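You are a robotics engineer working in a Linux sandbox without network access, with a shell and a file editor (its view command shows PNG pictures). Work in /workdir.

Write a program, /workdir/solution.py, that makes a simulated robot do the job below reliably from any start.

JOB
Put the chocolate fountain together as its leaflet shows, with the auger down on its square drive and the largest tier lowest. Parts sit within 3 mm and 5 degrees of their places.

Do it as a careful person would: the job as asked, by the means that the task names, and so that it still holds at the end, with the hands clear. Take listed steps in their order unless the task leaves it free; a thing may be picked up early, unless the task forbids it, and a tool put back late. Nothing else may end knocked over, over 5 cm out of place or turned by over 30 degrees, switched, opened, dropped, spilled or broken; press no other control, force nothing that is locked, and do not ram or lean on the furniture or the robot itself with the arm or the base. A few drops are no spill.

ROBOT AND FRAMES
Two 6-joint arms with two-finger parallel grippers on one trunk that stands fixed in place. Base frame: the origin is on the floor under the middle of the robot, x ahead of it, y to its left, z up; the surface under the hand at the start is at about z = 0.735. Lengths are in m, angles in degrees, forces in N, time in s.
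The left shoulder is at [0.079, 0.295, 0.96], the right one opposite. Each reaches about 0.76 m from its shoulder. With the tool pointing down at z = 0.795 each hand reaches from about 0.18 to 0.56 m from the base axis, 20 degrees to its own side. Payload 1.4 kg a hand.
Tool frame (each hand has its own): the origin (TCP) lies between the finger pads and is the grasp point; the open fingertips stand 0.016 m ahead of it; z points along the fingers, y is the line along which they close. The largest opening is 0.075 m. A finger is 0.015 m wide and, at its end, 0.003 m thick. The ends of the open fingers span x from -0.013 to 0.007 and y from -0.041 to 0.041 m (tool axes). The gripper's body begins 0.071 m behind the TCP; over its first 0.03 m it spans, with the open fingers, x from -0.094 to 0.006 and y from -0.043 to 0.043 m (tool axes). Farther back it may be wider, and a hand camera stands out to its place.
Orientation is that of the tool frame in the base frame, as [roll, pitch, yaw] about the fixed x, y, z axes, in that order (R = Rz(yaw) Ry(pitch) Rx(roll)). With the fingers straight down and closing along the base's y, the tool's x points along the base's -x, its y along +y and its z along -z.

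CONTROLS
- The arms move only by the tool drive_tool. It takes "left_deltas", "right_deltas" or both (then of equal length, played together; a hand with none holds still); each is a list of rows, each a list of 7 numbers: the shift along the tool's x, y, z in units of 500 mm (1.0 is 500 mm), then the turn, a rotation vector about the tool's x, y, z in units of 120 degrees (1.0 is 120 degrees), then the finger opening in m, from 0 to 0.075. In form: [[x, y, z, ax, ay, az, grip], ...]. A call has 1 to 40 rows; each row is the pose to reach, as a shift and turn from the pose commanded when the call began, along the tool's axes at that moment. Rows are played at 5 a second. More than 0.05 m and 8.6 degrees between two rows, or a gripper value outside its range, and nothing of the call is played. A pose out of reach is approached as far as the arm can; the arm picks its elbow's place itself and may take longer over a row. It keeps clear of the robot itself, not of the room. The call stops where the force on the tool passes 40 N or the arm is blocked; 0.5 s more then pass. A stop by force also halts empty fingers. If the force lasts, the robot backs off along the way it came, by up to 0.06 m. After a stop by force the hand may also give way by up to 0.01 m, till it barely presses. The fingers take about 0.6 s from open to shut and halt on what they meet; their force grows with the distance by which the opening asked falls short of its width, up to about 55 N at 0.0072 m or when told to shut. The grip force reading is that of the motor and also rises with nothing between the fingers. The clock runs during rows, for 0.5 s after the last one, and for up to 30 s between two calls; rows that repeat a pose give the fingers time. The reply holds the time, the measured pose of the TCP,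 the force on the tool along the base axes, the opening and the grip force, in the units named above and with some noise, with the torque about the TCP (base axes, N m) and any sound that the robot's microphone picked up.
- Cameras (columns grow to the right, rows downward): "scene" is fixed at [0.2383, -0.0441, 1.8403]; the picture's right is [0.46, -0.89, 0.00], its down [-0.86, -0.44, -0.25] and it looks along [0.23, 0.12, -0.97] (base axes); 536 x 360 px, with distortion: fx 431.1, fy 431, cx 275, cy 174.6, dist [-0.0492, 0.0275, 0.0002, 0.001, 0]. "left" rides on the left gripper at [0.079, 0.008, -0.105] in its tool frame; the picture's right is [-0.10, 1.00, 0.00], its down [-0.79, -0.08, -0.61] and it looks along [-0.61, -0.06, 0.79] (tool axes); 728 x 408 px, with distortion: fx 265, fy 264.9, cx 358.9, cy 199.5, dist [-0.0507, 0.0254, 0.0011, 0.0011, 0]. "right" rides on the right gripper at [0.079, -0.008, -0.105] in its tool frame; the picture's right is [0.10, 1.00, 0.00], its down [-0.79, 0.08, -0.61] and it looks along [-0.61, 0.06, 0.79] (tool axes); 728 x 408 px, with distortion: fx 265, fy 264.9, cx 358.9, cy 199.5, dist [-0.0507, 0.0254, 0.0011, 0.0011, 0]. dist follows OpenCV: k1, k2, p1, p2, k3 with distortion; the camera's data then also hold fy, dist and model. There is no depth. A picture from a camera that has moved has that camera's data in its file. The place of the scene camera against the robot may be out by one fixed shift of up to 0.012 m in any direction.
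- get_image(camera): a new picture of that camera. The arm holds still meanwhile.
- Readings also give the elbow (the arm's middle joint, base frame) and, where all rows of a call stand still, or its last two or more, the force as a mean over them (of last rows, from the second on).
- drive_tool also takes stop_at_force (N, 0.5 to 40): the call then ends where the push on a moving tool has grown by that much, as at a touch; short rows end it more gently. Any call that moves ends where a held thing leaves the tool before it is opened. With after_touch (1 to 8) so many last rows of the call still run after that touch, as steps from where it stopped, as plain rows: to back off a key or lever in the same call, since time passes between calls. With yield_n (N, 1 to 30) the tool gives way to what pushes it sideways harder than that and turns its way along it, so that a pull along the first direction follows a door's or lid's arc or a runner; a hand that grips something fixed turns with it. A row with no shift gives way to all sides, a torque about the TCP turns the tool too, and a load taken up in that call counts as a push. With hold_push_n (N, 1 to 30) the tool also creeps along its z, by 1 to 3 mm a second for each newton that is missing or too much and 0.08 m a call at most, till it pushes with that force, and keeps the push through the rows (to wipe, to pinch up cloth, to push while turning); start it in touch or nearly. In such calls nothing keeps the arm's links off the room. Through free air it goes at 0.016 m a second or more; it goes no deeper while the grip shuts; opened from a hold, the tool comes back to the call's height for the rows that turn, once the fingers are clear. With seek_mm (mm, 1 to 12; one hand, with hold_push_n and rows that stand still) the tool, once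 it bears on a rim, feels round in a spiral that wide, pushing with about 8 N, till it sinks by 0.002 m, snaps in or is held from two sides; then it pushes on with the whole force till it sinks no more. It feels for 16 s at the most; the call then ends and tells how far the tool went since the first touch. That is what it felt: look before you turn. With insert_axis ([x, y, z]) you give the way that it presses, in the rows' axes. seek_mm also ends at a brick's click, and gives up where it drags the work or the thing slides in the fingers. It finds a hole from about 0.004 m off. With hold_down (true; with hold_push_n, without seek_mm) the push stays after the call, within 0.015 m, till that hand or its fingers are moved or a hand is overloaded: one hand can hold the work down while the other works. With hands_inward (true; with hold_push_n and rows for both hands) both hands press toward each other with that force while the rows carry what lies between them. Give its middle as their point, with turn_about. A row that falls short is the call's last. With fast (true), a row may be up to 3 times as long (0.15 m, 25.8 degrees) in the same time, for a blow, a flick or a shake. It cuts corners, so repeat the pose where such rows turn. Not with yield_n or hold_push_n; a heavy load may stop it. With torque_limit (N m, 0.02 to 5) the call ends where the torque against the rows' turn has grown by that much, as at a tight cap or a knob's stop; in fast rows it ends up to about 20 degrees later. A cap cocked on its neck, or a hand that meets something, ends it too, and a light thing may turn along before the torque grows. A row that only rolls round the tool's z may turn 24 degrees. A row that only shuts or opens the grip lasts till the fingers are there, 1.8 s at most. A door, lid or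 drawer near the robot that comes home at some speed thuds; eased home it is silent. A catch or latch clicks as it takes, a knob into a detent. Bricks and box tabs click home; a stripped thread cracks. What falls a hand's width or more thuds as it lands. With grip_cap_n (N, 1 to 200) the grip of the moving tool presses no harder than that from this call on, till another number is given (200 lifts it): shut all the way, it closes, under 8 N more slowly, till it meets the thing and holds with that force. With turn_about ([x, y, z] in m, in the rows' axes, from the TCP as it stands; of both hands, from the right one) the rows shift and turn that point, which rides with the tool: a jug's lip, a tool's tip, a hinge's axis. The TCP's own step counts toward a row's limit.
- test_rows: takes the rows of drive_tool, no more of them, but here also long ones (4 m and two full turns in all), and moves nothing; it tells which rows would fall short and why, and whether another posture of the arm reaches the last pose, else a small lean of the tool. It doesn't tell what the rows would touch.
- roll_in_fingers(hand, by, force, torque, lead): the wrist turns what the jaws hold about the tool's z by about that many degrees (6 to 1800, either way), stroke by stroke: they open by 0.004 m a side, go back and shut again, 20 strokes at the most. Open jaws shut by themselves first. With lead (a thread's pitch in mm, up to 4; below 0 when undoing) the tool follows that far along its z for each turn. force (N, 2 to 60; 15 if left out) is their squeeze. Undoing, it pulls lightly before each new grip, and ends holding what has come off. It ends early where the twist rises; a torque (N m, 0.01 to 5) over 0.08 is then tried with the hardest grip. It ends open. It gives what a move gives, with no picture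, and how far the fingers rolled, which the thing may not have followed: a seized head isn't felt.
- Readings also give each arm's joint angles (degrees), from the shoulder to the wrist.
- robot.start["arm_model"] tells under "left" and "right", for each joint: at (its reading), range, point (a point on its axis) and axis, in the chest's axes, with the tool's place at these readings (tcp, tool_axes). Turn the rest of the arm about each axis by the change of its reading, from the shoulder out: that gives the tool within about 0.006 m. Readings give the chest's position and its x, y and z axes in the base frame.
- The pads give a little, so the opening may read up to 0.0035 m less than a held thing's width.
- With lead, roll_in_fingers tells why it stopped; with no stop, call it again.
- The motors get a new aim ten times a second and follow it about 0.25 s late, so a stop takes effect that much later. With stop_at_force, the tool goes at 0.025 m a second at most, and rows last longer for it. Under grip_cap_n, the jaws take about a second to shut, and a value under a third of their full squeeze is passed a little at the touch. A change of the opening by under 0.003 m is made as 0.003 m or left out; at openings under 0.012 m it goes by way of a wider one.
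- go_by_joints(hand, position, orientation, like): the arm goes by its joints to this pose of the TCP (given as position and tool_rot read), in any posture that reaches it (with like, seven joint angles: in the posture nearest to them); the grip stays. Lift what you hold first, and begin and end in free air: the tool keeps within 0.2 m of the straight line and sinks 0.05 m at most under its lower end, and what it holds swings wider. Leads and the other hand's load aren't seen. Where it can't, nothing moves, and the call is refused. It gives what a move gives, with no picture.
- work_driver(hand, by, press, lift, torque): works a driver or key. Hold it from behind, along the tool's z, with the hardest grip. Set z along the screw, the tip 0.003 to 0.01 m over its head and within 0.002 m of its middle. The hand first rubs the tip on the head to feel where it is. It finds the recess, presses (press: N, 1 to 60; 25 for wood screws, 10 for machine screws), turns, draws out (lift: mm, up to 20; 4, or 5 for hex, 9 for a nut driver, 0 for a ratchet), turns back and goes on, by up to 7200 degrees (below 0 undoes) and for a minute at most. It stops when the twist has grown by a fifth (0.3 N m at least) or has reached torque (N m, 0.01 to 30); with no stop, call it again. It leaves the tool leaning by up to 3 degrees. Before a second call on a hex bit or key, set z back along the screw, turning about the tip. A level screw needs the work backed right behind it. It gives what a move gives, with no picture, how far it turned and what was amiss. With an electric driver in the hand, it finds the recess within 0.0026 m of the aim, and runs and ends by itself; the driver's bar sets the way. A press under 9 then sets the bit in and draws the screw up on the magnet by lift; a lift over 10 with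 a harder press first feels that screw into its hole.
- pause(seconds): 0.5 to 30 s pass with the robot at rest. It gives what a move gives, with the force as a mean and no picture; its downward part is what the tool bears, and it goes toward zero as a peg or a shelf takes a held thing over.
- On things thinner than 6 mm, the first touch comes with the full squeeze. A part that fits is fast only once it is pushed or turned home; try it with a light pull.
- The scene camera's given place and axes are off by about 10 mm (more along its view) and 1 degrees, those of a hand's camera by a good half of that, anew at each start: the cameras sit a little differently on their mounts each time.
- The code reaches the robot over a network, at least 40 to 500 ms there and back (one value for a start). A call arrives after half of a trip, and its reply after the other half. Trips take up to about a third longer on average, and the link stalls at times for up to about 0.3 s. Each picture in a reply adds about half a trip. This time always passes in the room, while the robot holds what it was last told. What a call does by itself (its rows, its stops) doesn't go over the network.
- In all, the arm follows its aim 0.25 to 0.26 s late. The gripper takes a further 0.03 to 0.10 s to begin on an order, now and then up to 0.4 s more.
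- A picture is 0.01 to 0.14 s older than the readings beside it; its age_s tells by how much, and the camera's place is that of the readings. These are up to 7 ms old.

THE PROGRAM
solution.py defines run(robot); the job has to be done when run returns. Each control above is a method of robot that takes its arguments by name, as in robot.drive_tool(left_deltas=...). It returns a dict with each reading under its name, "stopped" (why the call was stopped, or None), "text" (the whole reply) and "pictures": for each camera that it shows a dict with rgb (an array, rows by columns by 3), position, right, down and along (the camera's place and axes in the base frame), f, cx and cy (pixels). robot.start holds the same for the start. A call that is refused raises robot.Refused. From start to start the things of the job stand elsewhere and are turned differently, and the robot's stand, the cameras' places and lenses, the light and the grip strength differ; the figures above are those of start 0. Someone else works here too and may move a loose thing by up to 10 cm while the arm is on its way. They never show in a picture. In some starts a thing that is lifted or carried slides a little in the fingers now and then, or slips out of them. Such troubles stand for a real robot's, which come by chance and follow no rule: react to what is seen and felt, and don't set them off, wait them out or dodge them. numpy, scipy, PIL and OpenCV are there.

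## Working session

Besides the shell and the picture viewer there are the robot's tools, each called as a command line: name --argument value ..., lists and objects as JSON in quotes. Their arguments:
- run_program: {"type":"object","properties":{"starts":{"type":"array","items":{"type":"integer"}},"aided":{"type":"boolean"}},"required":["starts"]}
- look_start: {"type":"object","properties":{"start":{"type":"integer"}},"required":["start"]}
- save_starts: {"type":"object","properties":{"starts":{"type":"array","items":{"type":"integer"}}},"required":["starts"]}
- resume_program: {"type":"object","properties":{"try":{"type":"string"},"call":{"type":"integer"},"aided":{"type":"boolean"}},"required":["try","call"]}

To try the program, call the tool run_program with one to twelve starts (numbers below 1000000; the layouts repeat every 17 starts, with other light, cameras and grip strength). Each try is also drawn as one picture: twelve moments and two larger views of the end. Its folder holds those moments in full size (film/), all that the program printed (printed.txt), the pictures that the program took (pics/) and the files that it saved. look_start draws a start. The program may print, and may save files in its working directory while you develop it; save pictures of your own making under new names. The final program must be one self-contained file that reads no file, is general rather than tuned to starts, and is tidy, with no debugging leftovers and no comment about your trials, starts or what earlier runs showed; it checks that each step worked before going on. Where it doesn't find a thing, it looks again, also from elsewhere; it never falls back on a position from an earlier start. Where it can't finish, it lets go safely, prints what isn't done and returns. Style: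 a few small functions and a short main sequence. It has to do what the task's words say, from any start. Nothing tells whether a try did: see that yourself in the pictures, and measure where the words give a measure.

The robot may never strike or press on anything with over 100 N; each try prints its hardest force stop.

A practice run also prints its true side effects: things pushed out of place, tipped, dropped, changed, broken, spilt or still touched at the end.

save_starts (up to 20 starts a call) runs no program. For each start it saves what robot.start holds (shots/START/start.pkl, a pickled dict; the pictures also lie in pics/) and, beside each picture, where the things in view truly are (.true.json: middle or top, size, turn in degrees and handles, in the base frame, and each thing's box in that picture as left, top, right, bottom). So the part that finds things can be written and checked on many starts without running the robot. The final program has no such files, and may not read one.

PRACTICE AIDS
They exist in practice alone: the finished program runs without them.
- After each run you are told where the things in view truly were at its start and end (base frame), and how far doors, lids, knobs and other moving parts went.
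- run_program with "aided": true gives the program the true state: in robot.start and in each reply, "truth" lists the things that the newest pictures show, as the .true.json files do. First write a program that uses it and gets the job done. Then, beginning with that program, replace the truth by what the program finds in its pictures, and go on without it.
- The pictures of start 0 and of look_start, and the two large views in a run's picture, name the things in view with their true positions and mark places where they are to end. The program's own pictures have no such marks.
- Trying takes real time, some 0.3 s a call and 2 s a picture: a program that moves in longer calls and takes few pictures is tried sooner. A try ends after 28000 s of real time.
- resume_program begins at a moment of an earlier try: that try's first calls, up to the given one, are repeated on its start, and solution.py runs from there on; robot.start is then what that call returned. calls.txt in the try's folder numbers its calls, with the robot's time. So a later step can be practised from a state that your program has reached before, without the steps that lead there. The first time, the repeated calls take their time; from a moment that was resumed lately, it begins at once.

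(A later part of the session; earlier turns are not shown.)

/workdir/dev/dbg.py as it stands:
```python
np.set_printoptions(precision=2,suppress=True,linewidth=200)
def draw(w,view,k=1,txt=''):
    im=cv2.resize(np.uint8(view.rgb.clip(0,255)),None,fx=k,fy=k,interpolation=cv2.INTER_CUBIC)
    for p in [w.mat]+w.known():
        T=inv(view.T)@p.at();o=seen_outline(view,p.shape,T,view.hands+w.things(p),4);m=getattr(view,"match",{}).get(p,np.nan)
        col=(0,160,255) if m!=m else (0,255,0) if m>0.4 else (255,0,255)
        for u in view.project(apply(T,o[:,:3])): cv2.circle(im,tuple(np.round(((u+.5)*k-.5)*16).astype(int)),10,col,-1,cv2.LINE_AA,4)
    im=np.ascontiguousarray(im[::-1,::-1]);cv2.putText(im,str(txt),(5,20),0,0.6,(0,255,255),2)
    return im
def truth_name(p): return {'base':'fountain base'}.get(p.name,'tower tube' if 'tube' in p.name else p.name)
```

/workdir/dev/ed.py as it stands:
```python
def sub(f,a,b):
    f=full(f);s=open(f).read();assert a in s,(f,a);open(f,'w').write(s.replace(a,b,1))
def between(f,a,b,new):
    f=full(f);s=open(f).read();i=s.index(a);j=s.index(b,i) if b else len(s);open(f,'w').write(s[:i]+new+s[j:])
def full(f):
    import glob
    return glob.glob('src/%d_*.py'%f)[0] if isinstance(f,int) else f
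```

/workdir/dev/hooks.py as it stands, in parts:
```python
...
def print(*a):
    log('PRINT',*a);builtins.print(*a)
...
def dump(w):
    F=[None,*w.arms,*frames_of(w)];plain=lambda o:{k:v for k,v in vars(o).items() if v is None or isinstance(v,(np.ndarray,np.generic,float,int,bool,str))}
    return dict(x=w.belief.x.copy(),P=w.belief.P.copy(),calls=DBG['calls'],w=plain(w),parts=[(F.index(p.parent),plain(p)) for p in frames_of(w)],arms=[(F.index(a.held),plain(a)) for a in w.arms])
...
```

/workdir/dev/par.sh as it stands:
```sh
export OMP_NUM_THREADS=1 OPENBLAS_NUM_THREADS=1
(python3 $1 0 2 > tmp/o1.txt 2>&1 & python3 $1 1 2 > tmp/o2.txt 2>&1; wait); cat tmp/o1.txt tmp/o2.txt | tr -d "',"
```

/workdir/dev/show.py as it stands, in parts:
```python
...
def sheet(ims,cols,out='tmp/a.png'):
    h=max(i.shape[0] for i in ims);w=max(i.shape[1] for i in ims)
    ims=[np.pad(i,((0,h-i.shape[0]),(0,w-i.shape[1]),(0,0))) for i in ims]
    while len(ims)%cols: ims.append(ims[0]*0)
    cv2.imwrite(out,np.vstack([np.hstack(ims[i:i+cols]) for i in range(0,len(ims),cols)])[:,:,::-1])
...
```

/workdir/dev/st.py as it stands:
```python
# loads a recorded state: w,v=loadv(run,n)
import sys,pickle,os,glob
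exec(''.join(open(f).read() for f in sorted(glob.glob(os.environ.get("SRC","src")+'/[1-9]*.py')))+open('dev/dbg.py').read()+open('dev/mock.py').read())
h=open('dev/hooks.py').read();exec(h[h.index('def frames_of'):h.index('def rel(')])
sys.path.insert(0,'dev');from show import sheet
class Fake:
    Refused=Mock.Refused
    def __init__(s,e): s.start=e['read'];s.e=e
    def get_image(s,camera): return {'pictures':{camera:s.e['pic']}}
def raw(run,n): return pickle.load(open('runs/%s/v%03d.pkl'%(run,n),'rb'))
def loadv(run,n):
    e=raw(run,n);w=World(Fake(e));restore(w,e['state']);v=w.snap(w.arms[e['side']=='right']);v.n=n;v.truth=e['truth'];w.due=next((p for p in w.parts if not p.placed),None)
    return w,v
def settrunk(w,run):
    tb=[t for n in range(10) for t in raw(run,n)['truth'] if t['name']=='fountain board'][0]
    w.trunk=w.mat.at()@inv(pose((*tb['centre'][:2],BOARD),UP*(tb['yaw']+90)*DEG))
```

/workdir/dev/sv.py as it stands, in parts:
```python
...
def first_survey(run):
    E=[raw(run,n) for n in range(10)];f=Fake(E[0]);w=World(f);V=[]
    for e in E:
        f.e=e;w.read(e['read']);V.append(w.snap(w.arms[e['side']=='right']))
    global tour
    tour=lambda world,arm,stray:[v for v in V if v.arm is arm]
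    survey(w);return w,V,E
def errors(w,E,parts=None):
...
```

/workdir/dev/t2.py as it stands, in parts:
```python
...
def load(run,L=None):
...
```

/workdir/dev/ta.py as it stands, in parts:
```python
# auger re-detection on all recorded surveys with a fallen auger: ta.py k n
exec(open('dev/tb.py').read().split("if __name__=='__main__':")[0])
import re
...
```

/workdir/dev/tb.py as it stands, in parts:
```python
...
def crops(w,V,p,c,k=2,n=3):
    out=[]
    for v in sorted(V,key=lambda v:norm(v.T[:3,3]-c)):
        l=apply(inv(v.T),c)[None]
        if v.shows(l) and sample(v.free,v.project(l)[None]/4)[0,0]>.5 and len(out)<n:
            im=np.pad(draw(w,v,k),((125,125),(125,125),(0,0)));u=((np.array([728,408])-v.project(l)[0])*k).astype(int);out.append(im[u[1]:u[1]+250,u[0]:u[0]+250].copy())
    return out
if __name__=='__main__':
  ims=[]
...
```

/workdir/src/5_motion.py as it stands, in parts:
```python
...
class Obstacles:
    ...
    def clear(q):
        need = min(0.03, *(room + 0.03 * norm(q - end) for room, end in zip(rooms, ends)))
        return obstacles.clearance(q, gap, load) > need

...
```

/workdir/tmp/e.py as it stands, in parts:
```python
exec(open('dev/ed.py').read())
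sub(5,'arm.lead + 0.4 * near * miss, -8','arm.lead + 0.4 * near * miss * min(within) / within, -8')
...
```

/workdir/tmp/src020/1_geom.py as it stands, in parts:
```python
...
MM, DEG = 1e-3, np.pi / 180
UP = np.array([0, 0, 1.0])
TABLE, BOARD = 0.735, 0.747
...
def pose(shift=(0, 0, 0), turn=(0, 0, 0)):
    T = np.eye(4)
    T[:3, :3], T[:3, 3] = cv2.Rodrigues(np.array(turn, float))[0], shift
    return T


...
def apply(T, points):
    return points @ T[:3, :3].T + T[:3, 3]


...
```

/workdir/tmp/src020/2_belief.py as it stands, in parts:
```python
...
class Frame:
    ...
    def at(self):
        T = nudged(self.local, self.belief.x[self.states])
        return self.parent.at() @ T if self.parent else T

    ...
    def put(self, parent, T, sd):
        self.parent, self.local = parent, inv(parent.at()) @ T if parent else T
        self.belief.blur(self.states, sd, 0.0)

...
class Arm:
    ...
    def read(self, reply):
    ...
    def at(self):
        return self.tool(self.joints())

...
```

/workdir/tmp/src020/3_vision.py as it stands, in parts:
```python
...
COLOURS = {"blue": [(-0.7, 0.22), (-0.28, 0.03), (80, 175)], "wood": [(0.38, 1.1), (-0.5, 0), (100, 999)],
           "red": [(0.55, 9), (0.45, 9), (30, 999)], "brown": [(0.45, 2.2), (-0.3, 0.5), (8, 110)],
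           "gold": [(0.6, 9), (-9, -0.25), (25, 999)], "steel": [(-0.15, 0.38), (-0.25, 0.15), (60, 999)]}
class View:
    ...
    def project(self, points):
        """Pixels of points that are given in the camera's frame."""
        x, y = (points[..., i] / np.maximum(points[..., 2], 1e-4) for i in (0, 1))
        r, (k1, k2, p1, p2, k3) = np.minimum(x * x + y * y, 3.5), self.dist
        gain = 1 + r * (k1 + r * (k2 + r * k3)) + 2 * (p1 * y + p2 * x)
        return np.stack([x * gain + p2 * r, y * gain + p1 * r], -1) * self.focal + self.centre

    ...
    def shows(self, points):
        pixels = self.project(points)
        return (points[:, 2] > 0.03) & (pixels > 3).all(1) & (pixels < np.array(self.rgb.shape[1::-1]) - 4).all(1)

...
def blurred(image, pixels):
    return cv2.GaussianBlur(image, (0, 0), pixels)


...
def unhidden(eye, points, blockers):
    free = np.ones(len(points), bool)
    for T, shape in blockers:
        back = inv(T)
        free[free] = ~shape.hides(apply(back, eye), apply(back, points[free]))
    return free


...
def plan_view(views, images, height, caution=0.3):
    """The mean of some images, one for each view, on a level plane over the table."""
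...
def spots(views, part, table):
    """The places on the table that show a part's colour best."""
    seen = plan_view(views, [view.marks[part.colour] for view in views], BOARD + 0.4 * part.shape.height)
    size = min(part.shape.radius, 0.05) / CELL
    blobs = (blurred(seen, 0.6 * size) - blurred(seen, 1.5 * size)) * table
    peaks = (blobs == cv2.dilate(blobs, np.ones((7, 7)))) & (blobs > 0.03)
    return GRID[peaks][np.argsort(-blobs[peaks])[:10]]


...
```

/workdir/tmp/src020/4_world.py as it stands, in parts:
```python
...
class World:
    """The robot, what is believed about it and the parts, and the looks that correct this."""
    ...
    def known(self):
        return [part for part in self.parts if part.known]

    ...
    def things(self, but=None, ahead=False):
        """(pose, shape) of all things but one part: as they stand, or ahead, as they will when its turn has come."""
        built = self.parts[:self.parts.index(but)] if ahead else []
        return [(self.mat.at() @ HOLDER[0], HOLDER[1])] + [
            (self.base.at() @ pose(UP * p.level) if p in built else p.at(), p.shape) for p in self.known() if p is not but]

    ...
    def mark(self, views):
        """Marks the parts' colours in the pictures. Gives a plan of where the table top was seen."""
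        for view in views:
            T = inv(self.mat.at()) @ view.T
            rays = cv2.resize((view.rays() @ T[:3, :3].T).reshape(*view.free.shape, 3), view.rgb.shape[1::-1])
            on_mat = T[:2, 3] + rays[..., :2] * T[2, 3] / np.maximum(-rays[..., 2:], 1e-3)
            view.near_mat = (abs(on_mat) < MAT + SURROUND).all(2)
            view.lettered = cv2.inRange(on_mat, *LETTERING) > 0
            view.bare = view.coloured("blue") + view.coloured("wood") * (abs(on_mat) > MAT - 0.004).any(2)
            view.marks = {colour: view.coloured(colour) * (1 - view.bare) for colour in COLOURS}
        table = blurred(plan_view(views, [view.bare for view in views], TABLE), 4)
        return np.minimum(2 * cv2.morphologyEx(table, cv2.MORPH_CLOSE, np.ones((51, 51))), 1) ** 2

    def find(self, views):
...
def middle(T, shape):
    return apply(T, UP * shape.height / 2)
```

View /workdir/tmp/a.png

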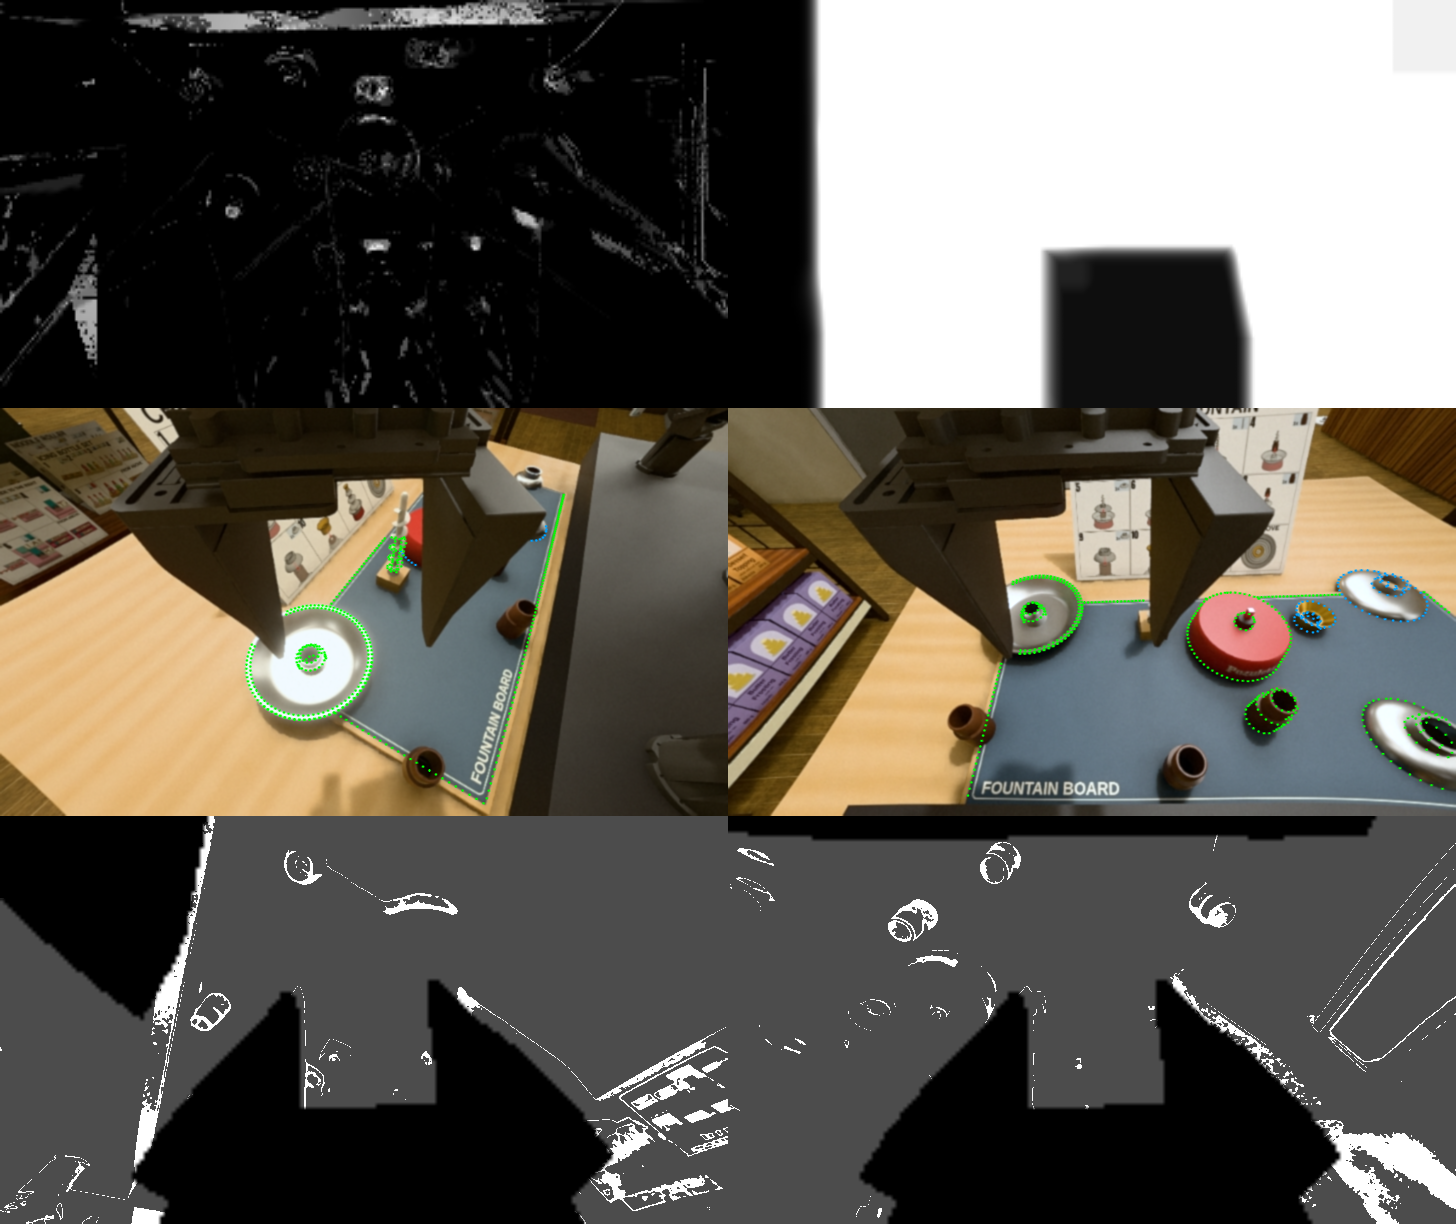

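```bash
cd /workdir && export OMP_NUM_THREADS=1; cat dev/col.py; cat > dev/col2.py <<'EOF'
# share of each part's pixels inside its colour range, by run and camera (uses the state after the first survey)
exec(open('dev/st.py').read())
np.set_printoptions(precision=2,suppress=True,linewidth=200)
seen={}
for d in sorted(glob.glob('runs/01[3-9]*')+glob.glob('runs/02*')):
    if os.path.exists(d+'/v040.pkl'): seen.setdefault(d.split('start')[1],d[5:])
out={}
for s,run in list(seen.items())[int(sys.argv[1])::int(sys.argv[2])]:
    N=len(glob.glob('runs/%s/v*.pkl'%run))
    for n in range(10,min(N,70),2):
        try: w,v=loadv(run,n)
        except Exception as e: print(run,n,e);break
        for p in w.known():
            if p.parent or p.colour=='steel' or (p is w.base and w.basin.placed): continue
            T=inv(v.T)@p.at()
            if norm(T[:3,3])>.5 or not v.shows(apply(T,p.shape.cloud)).all(): continue
            if unhidden(v.T[:3,3],apply(p.at(),p.shape.cloud[::5]),v.hands+w.things(p)).mean()<.97: continue
            m=np.zeros(v.rgb.shape[:2],'u1');cv2.fillConvexPoly(m,cv2.convexHull(np.int32(v.project(apply(T,p.shape.cloud)))),1);m=cv2.erode(m,np.ones((7,7)))
            out.setdefault((s,v.arm.side,p.colour),[]).append(v.tints[m>0][::3])
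pickle.dump({k:np.vstack(x) for k,x in out.items()},open('tmp/col%s.pkl'%sys.argv[1],'wb'))
EOF
time bash dev/par.sh dev/col2.py; cat > tmp/t.py <<'EOF'
exec(open('dev/st.py').read())
np.set_printoptions(precision=2,suppress=True,linewidth=200)
D={**pickle.load(open('tmp/col0.pkl','rb')),**pickle.load(open('tmp/col1.pkl','rb'))}
for c in ('brown','gold','red'):
    lo,hi=np.array(COLOURS[c]).T
    R=sorted((((x>=lo)&(x<=hi)).all(1).mean(),k,x) for k,x in D.items() if k[2]==c and len(x)>100)
    print(c,len(R),np.percentile([r[0] for r in R],[0,10,25,50,75]))
    for f,k,x in R[:7]: print('  %.2f'%f,k[:2],*np.percentile(x,[15,50,85],0).T)
EOF
python3 tmp/t.py
```

```text
# colour statistics of mat / table per camera over first surveys
exec(open('dev/st.py').read())
seen=set();out=[]
for d in sorted(glob.glob('runs/01[3-9]*')+glob.glob('runs/02*')):
    run=d[5:];s=run.split('start')[1]
    if s in seen or not os.path.exists(d+'/v010.pkl'): continue
    seen.add(s);e=raw(run,10);f=Fake(e);w=World(f)
    try: restore(w,e['state'])
    except Exception as x: continue
    R=[]
    for n in range(10):
        e=raw(run,n);f.e=e;w.read(e['read']);v=w.snap(w.arms[e['side']=='right'])
        T=inv(w.mat.at())@v.T;r=(v.rays()@T[:3,:3].T).reshape(*v.free.shape,3);m=T[:2,3]+r[...,:2]*T[2,3]/np.maximum(-r[...,2:],1e-3)
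        on=(abs(m)<MAT-0.02).all(2)&(v.free>0);tb=(abs(m[...,1])>MAT[1]+0.03)&(abs(m[...,1])<MAT[1]+0.12)&(abs(m[...,0])<0.15)&(v.free>0)|(m[...,0]>0.17)&(m[...,0]<0.19)&(abs(m[...,1])<.4)&(v.free>0)
        rawim=e['pic']['rgb'][::4,::4]
        R.append(np.r_[np.median(v.tints[::4,::4][on],0),v.coloured('blue')[::4,::4][on].mean(),np.median(rawim[on],0),np.median(rawim[tb],0),np.median(v.rgb[::4,::4][tb],0),v.coloured('wood')[::4,::4][tb].mean()])
    out.append((int(s),np.array(R)))
pickle.dump(out,open('tmp/col.pkl','wb'))
rows=[(s,'lr'[k],R[5*k:5*k+5]) for s,R in out for k in (0,1)]
rows.sort(key=lambda r:np.median(r[2][:,0]))
for s,c,R in rows[-6:]:
    m=np.nanmedian(R,0);print(s,c,'warm',R[:,0].round(2),'tint %.2f br %.0f'%(m[1],m[2]),'blue',R[:,3].round(1),'raw mat',m[4:7].round(),'tab',m[7:10].round(),'bal',m[10:13].round(),'wood %.1f'%m[13])
A=np.vstack([R for s,R in out]);print(len(out),np.nanpercentile(A[:,:4],[0,1,5,50,95,99,100],0).round(2))
brown 103 [0.05 0.15 0.24 0.33 0.44]
  0.05 ('117', 'left') [1.08 1.98 2.1 ] [-0.81 -0.63 -0.35] [23.81 30.76 38.58]
  0.10 ('117', 'right') [1.28 1.74 2.11] [-0.91 -0.6  -0.34] [33.19 40.56 51.53]
  0.11 ('62', 'left') [1.55 1.71 1.87] [-0.73 -0.53 -0.33] [17.61 21.88 25.76]
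  0.11 ('40', 'left') [1.55 1.89 2.13] [-0.85 -0.62 -0.32] [22.14 29.15 38.8 ]
  0.12 ('110', 'left') [0.16 1.73 2.09] [-0.88 -0.55 -0.16] [17.64 26.75 49.12]
  0.13 ('85', 'right') [1.56 1.95 2.11] [-0.72 -0.57 -0.32] [23.21 30.27 43.52]
  0.14 ('37', 'left') [1.54 1.79 1.98] [-0.69 -0.48 -0.29] [25.34 33.34 45.11]
gold 65 [0.3  0.56 0.63 0.71 0.84]
  0.30 ('68', 'left') [0.92 1.73 2.01] [-1.71 -1.42 -0.62] [16.09 22.1  67.53]
  0.43 ('69', 'right') [1.06 1.79 2.11] [-1.67 -1.37 -0.6 ] [ 16.85  24.44 110.94]
  0.49 ('105', 'left') [0.   1.34 2.44] [-1.63 -0.7  -0.09] [ 15.92  61.01 122.02]
  0.52 ('115', 'left') [0.75 1.63 2.26] [-1.56 -1.12 -0.47] [ 13.76  51.45 111.32]
  0.54 ('118', 'right') [0.28 1.45 2.28] [-1.85 -0.85 -0.08] [ 31.65  83.09 185.67]
  0.55 ('105', 'right') [0.13 0.81 2.71] [-1.86 -0.36 -0.08] [ 65.12  93.29 150.48]
  0.55 ('70', 'right') [1.32 1.93 2.38] [-1.79 -1.5  -0.85] [ 18.33  39.43 103.38]
red 13 [0.31 0.38 0.83 0.88 0.95]
  0.31 ('116', 'left') [0.47 0.52 2.05] [0.41 0.45 0.67] [ 47.96 171.16 177.18]
  0.37 ('114', 'left') [0.32 0.6  0.96] [0.17 0.37 0.59] [ 95.42 163.97 194.08]
  0.41 ('121', 'left') [0.29 0.52 1.24] [0.32 0.5  0.79] [ 52.78 162.95 188.49]
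  0.83 ('60', 'left') [1.04 1.28 2.31] [0.58 0.78 0.85] [ 35.09 118.16 127.75]
  0.86 ('112', 'left') [0.69 0.76 2.17] [0.51 0.55 0.96] [ 44.97 151.57 159.42]
  0.88 ('111', 'left') [0.81 1.05 2.3 ] [0.62 0.75 0.86] [ 44.45 127.5  146.15]
  0.88 ('83', 'left') [0.83 1.1  2.2 ] [0.66 0.86 1.23] [ 39.57 121.89 136.28]
real	1m16.547s
user	2m25.078s
sys	0m1.762s
```

```bash
cd /workdir && export OMP_NUM_THREADS=1; cat > tmp/t.py <<'EOF'
exec(open('dev/st.py').read())
np.set_printoptions(precision=2,suppress=True,linewidth=200)
D={**pickle.load(open('tmp/col0.pkl','rb')),**pickle.load(open('tmp/col1.pkl','rb'))}
for c,opts in dict(brown=[[(0.45,2.2),(-.3,.5),(8,110)],[(0.45,2.6),(-.95,.5),(8,110)],[(0.45,2.6),(-.95,.5),(8,80)],[(0.7,2.6),(-.95,.5),(8,80)],[(0.6,2.6),(-.85,.3),(8,90)],[(0.9,2.6),(-.95,.5),(8,80)]],red=[COLOURS['red'],[(.3,9),(.25,9),(30,999)]]).items():
    A=np.vstack([x[::max(1,len(x)//500)] for k,x in D.items() if k[2]==c]);print(c,*np.percentile(A,[2,10,25,50,75,90,98],0).T)
    for o in opts:
        lo,hi=np.array(o).T
        R=[((x>=lo)&(x<=hi)).all(1).mean() for k,x in D.items() if k[2]==c and len(x)>100]
        print(' ',o,np.percentile(R,[0,10,25,50,75]))
COLOURS['brown']=[(0.6,2.6),(-.85,.3),(8,90)];COLOURS['red']=[(.3,9),(.25,9),(30,999)]
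ims=[]
for run,n in [('020_start116',14),('020_start117',10),('020_start112',16),('020_start102',12),('020_start118',10),('020_start121',11)]:
    w,v=loadv(run,n);w.mark([v]);im=np.uint8(v.rgb.clip(0,255));im[v.marks['brown']>0]=(0,255,0);im[v.marks['red']>0]=(255,0,255);ims.append(im)
sheet(ims,2)
EOF
python3 tmp/t.py
```

```text
brown [0.09 0.83 1.34 1.65 1.87 2.05 2.25] [-0.91 -0.7  -0.54 -0.36 -0.16 -0.    0.26] [  9.78  18.19  24.07  32.51  44.94  64.8  114.74]
  [(0.45, 2.2), (-0.3, 0.5), (8, 110)] [0.05 0.15 0.24 0.33 0.44]
  [(0.45, 2.6), (-0.95, 0.5), (8, 110)] [0.7  0.78 0.86 0.94 0.98]
  [(0.45, 2.6), (-0.95, 0.5), (8, 80)] [0.62 0.75 0.84 0.92 0.96]
  [(0.7, 2.6), (-0.95, 0.5), (8, 80)] [0.62 0.72 0.81 0.91 0.96]
  [(0.6, 2.6), (-0.85, 0.3), (8, 90)] [0.58 0.73 0.79 0.9  0.96]
  [(0.9, 2.6), (-0.95, 0.5), (8, 80)] [0.59 0.69 0.78 0.88 0.93]
red [0.26 0.48 0.77 1.2  1.72 2.21 2.56] [0.11 0.37 0.54 0.77 0.87 1.   1.51] [ 27.73  43.47  72.76 113.97 142.89 172.26 194.05]
  [(0.55, 9), (0.45, 9), (30, 999)] [0.31 0.38 0.83 0.88 0.95]
  [(0.3, 9), (0.25, 9), (30, 999)] [0.7  0.82 0.88 0.91 0.97]
```

View /workdir/tmp/a.png

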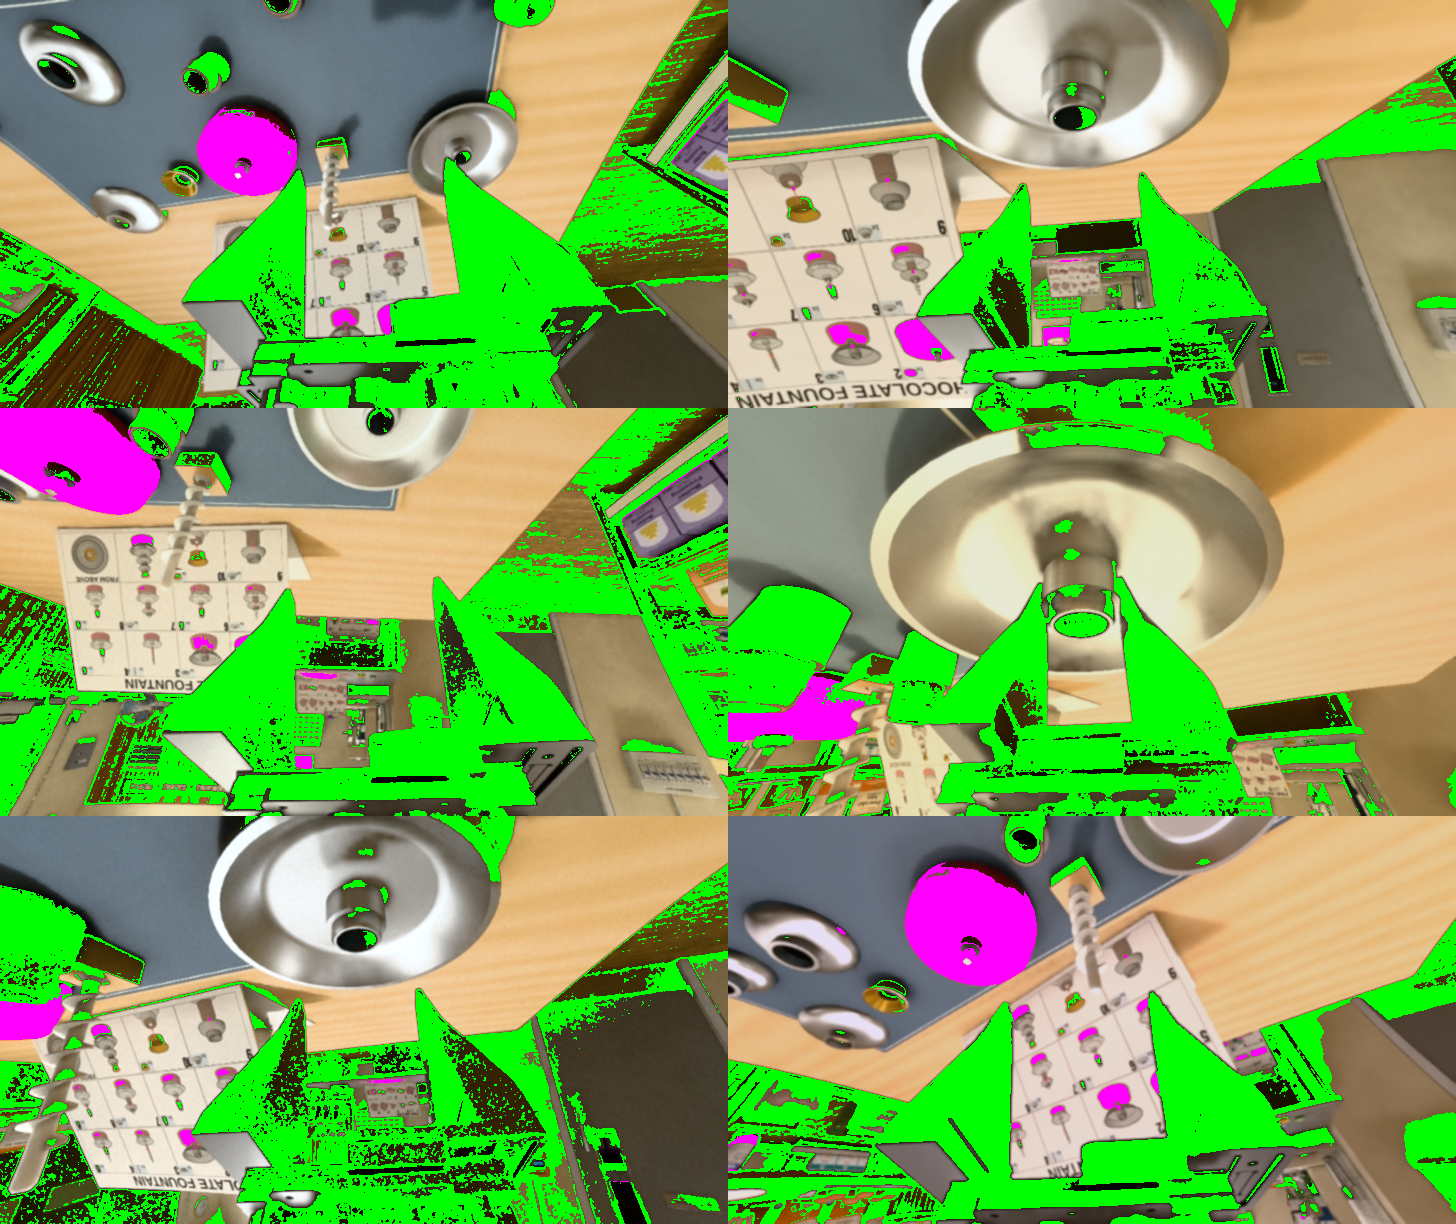

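```bash
cd /workdir && export OMP_NUM_THREADS=1; python3 - <<'EOF'
exec(open('dev/ed.py').read())
sub(3,'''"red": [(0.55, 9), (0.45, 9), (30, 999)], "brown": [(0.45, 2.2), (-0.3, 0.5), (8, 110)],''','''"red": [(0.3, 9), (0.25, 9), (30, 999)], "brown": [(0.7, 2.6), (-0.8, 0.3), (8, 80)],''')
sub(3,'''    seen = plan_view(views, [view.marks[part.colour] for view in views], BOARD + 0.4 * part.shape.height)
''','''    seen = table * plan_view(views, [view.marks[part.colour] for view in views], BOARD + 0.4 * part.shape.height)
''')
sub(3,'''    blobs = (blurred(seen, 0.6 * size) - blurred(seen, 1.5 * size)) * table
''','''    blobs = blurred(seen, 0.6 * size) - blurred(seen, 1.5 * size)
''')
sub(4,'''        table = blurred(plan_view(views, [view.bare for view in views], TABLE), 4)
        return np.minimum(2 * cv2.morphologyEx(table, cv2.MORPH_CLOSE, np.ones((51, 51))), 1) ** 2
''','''        table = np.pad(blurred(plan_view(views, [view.bare for view in views], TABLE), 4), 30)
        return np.minimum(2 * cv2.morphologyEx(table, cv2.MORPH_CLOSE, np.ones((51, 51)))[30:-30, 30:-30], 1) ** 2
''')
EOF
cat > dev/fs.py <<'EOF'
# whole first survey on all recorded starts: fs.py k n ; prints weakest true and strongest false judge score
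exec(open('dev/sv.py').read().split("if __name__")[0])
seen={}
for d in sorted(glob.glob('runs/01[3-9]*')+glob.glob('runs/0[2-9]*')):
    if os.path.exists(d+'/v010.pkl') and raw(d[5:],0)['truth']: seen[d.split('start')[1]]=d[5:]
ok=0;J=[];AS=[];_j=World.judge;_r=World.rest
def j(s,V,p,*a):
    r=_j(s,V,p,*a);J.append((p,*r));return r
World.judge=j
for s,run in list(seen.items())[int(sys.argv[1])::int(sys.argv[2])]:
    w,V,E=first_survey(run);er=errors(w,E);m=[round(100*np.nan_to_num(v.match[w.mat],nan=1)) for v in V]
    if er or min(m)<50: print(s,int(s)%17,er,m,flush=True)
    d=lambda T,p,q:norm(middle(T,p.shape)-middle(q.at(),q.shape))
    tr=min((max([sc for p,sc,T in J if p.shape is q.shape and d(T,p,q)<.015],default=0),q.name[:4]) for q in w.known())
    fa=max(((sc,p.name[:4]) for p,sc,T in J if all(d(T,p,q)>max(.03,p.shape.radius,q.shape.radius) for q in w.known())),default=(0,''))
    ok+=not er;AS.append('%s:%d%s/%d%s'%(s,100*tr[0],tr[1],100*fa[0],fa[1]));J.clear()
print('ok',ok,*AS)
EOF
time timeout 575 bash dev/par.sh dev/fs.py
```

```text
85 0 [large tier d1 t5/0] [92 90 82 93 94 86 87 83 93 88]
119 0 [large tier d3 t4/0] [94 91 86 95 93 96 89 91 88 93]
ok 26 36:37auge/30uppe 39:45smal/15crow 41:36auge/25uppe 48:30auge/23uppe 51:39auge/13crow 55:42uppe/28uppe 60:46uppe/20crow 63:42auge/14uppe 66:40larg/14crow 68:36auge/14crow 70:40auge/11uppe 75:33auge/21crow 80:39auge/17crow 85:32basi/15uppe 87:35auge/17uppe 91:40auge/18crow 96:37auge/16crow 101:21uppe/10uppe 103:34basi/17uppe 105:31auge/25uppe 107:39basi/15crow 109:35auge/20crow 111:46auge/39uppe 113:38auge/13uppe 115:31smal/15uppe 117:42auge/15crow 119:33auge/14uppe 121:35uppe/34uppe
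37 3 [upper tube d153 t79/90] [100 94 95 95 80 99 99 93 95 89]
59 8 [large tier MISSING] [94 96 92 93 98 94 87 84 97 89]
102 0 [basin MISSING upper tube d6 t0/0 crown d12 t0/0] [61 86 71 54 89 91 88 93 90 79]
118 16 [basin d8 t1/0 upper tube d8 t89/90] [94 91 87 99 72 95 95 86 93 95]
ok 23 37:31auge/34uppe 40:39auge/17crow 44:43auge/17crow 50:25smal/9uppe 52:48auge/12uppe 59:34auge/37medi 62:38auge/20crow 64:34smal/12uppe 67:23smal/10crow 69:41uppe/17uppe 74:34auge/15crow 77:46auge/28uppe 83:39auge/11crow 86:40auge/22uppe 90:43larg/16crow 93:37auge/15crow 100:42larg/12crow 102:21auge/18basi 104:34auge/37uppe 106:36auge/18uppe 108:41uppe/17crow 110:38auge/14crow 112:38auge/17crow 114:31auge/16crow 116:40smal/22crow 118:0basi/11uppe 120:33auge/17crow
real	6m32.034s
user	12m46.408s
sys	0m1.437s
```

```bash
cd /workdir && export OMP_NUM_THREADS=1; cat > dev/fp.py <<'EOF'
# shows the strongest false candidates: fp.py out start...
exec(open('dev/tb.py').read().split("if __name__=='__main__':")[0])
np.set_printoptions(precision=3,suppress=True,linewidth=200)
J=[];_j=World.judge
def j(s,V,p,*a):
    r=_j(s,V,p,*a);J.append((p,*r));return r
World.judge=j;ims=[]
for s in sys.argv[2:]:
    run=sorted(glob.glob('runs/*_start'+s))[-1][5:];J.clear();w,V,E=first_survey(run)
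    TT={(t['name'],tuple(t['centre'])) for e in E for t in e['truth']};b=[t for e in E for t in e['truth'] if t['name']=='fountain board'][0]
    X=pose((*b['centre'][:2],BOARD),UP*(b['yaw']+90)*DEG)@inv(w.mat.at())
    d=lambda p,T:min((norm(middle(X@T,p.shape)-c),n) for n,c in TT if n==truth_name(p))[0]
    F=sorted([(sc,i) for i,(p,sc,T) in enumerate(J) if d(p,T)>.035 and min(norm(middle(X@T,p.shape)-c) for n,c in TT)>.03])[::-1][:1]
    print(s,errors(w,E),[(n[:5],round(100*max([sc for p,sc,T in J if truth_name(p)==n and norm(middle(X@T,p.shape)-c)<.015],default=0))) for n,c in TT if 'board' not in n and 'leaf' not in n])
    for sc,i in F:
        p,sc,T=J[i];print('  false',p.name,round(sc,2),middle(T,p.shape),T[:3,2]);p.put(None,T,np.zeros(6));p.known=True;c=crops(w,V,p,middle(T,p.shape));ims+=c+[np.zeros((250,250,3),'u1')]*(3-len(c))
pickle.dump(ims,open('tmp/%s.pkl'%sys.argv[1],'wb'))
EOF
(python3 dev/fp.py f1 37 59 102 111 & python3 dev/fp.py f2 118 101 104 121 > tmp/o2.txt; wait; cat tmp/o2.txt); python3 -c "
exec(open('dev/st.py').read())
sheet(pickle.load(open('tmp/f1.pkl','rb'))+pickle.load(open('tmp/f2.pkl','rb')),6)"
```

```text
37 ['upper tube d153 t79/90'] [('auger', 32), ('tower', 51), ('crown', 67), ('basin', 47), ('tower', 48), ('large', 41), ('small', 48), ('mediu', 51), ('tower', 0), ('fount', 63)]
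  false upper tube 0.41 [0.116 0.396 0.766] [ 0.03  -0.98   0.195]
59 ['large tier d3 t8/3'] [('mediu', 40), ('tower', 51), ('crown', 54), ('tower', 48), ('basin', 49), ('tower', 47), ('auger', 35), ('fount', 55), ('large', 36), ('small', 39)]
  false upper tube 0.2 [ 0.83  -0.53   0.776] [0.857 0.515 0.03 ]
102 ['crown d9 t0/0'] [('tower', 33), ('auger', 21), ('mediu', 27), ('fount', 41), ('tower', 33), ('crown', 50), ('large', 40), ('basin', 20), ('tower', 37), ('small', 27)]
  false crown 0.15 [0.55  0.213 0.759] [-0.006 -0.     1.   ]
111 [] [('tower', 56), ('tower', 49), ('crown', 65), ('auger', 46), ('basin', 51), ('small', 48), ('fount', 71), ('mediu', 50), ('large', 51), ('tower', 50)]
  false upper tube 0.41 [ 0.112 -0.451  0.769] [-0.799  0.601  0.009]
118 ['basin d9 t1/0', 'upper tube d10 t88/90'] [('tower', 21), ('crown', 64), ('tower', 44), ('large', 45), ('tower', 39), ('mediu', 52), ('auger', 47), ('fount', 64), ('basin', 36), ('small', 33)]
  false upper tube 0.11 [ 0.585 -0.465  0.791] [0.856 0.433 0.282]
101 ['upper tube MISSING'] [('tower', 13), ('crown', 56), ('tower', 52), ('large', 47), ('tower', 56), ('mediu', 48), ('auger', 40), ('fount', 69), ('basin', 44), ('small', 23)]
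  false upper tube 0.11 [ 0.646 -0.719  0.759] [-0.994 -0.032 -0.104]
104 [] [('fount', 66), ('tower', 45), ('mediu', 51), ('crown', 70), ('large', 43), ('tower', 45), ('basin', 54), ('tower', 55), ('small', 49), ('auger', 35)]
  false upper tube 0.35 [ 0.116 -0.395  0.772] [-0.004  0.986  0.167]
121 ['upper tube d290 t92/0'] [('fount', 66), ('tower', 36), ('mediu', 53), ('crown', 73), ('large', 47), ('tower', 49), ('basin', 53), ('tower', 53), ('small', 48), ('auger', 37)]
  false upper tube 0.38 [0.109 0.446 0.777] [-0.798 -0.601 -0.035]
```

View /workdir/tmp/a.png

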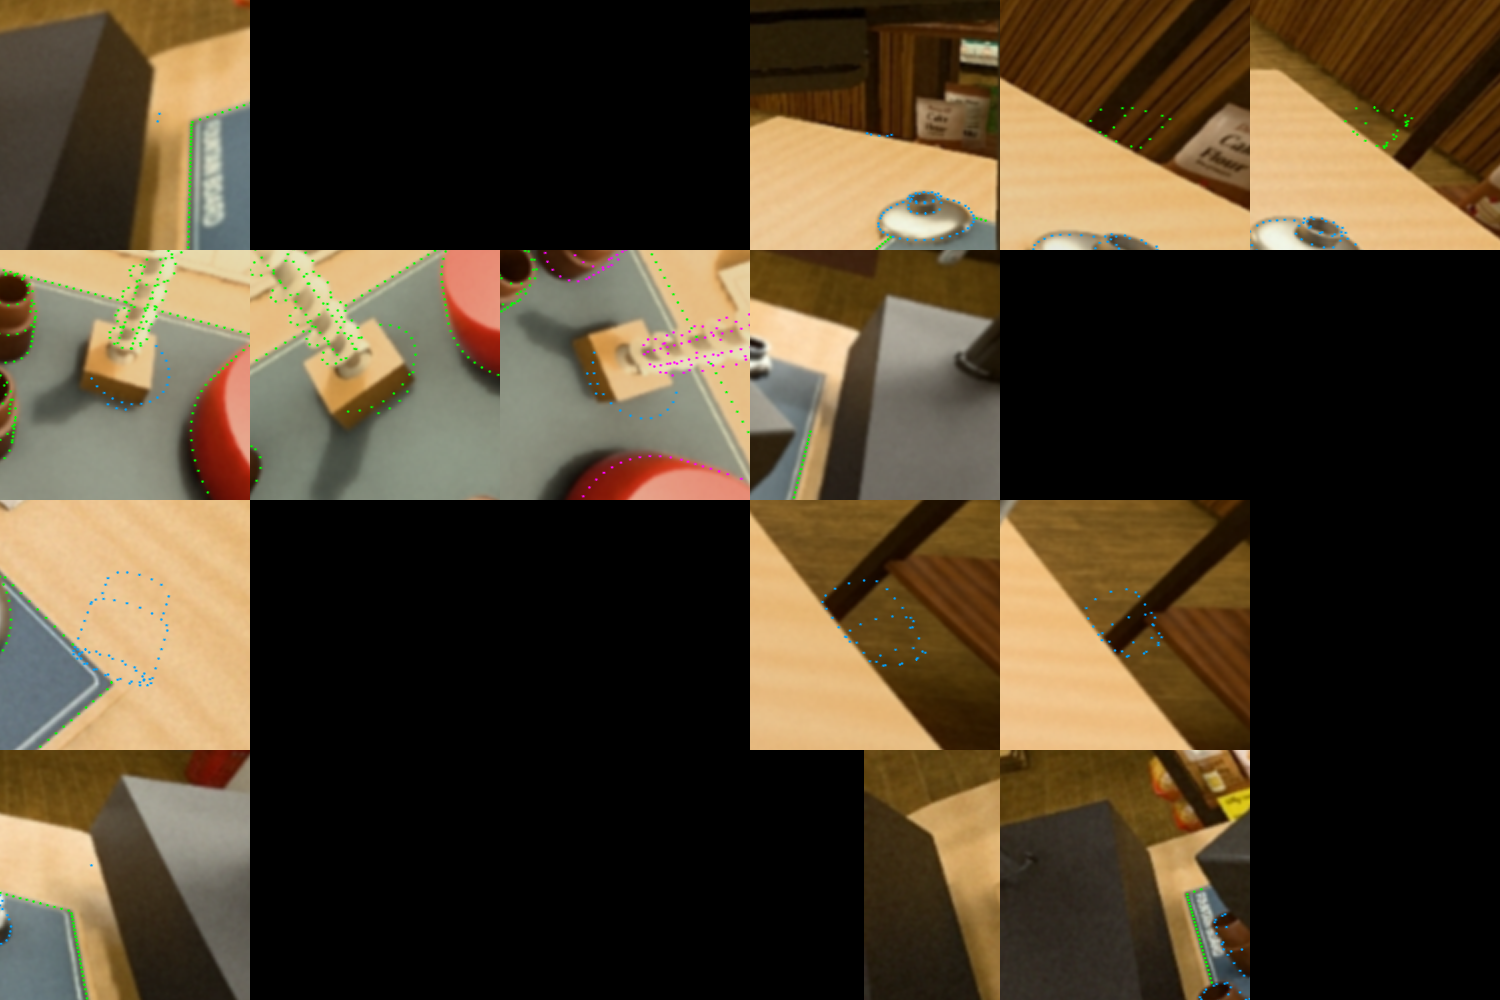

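```bash
cd /workdir && export OMP_NUM_THREADS=1; cat > tmp/t.py <<'EOF'
exec(open('dev/st.py').read())
np.set_printoptions(precision=2,suppress=True,linewidth=200)
D={**pickle.load(open('tmp/col0.pkl','rb')),**pickle.load(open('tmp/col1.pkl','rb'))}
red=lambda x:(x[...,0]+x[...,1])/2
def br(x,t): return (x[...,0]>.45)&(x[...,1]>-1.0)&(x[...,1]<.3)&(x[...,2]>8)&(x[...,2]<110)&(red(x)>t)
for t in (.35,.4,.45,.5,.55):
    R=sorted((round(br(x,t).mean(),2),k[:2]) for k,x in D.items() if k[2]=='brown' and len(x)>100);print(t,np.percentile([r[0] for r in R],[0,10,25,50,75]),R[:3],'gold',np.percentile([br(x,t).mean() for k,x in D.items() if k[2]=='gold' and len(x)>100],[50,90]))
ims=[]
for run,n in [('020_start116',4),('020_start117',4),('019_start101',0),('020_start102',4),('020_start118',0),('020_start121',0)]:
    w,v=loadv(run,n);im=np.uint8(v.rgb.clip(0,255));im[br(v.tints,.4)]=(0,0,255);im[br(v.tints,.47)]=(0,255,0);ims.append(im)
sheet(ims,2)
EOF
python3 tmp/t.py
```

```text
0.35 [0.65 0.72 0.82 0.92 0.97] [(np.float64(0.65), ('96', 'left')), (np.float64(0.66), ('60', 'left')), (np.float64(0.67), ('77', 'left'))] gold [0.01 0.04]
0.4 [0.61 0.7  0.8  0.9  0.95] [(np.float64(0.61), ('77', 'left')), (np.float64(0.61), ('96', 'left')), (np.float64(0.62), ('109', 'right'))] gold [0.   0.02]
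0.45 [0.57 0.66 0.75 0.87 0.92] [(np.float64(0.57), ('77', 'left')), (np.float64(0.58), ('109', 'right')), (np.float64(0.58), ('96', 'left'))] gold [0.   0.01]
0.5 [0.5  0.62 0.7  0.82 0.89] [(np.float64(0.5), ('77', 'left')), (np.float64(0.51), ('109', 'right')), (np.float64(0.55), ('96', 'left'))] gold [0.   0.01]
0.55 [0.28 0.49 0.59 0.74 0.82] [(np.float64(0.28), ('102', 'right')), (np.float64(0.36), ('107', 'left')), (np.float64(0.36), ('77', 'left'))] gold [0.   0.01]
```

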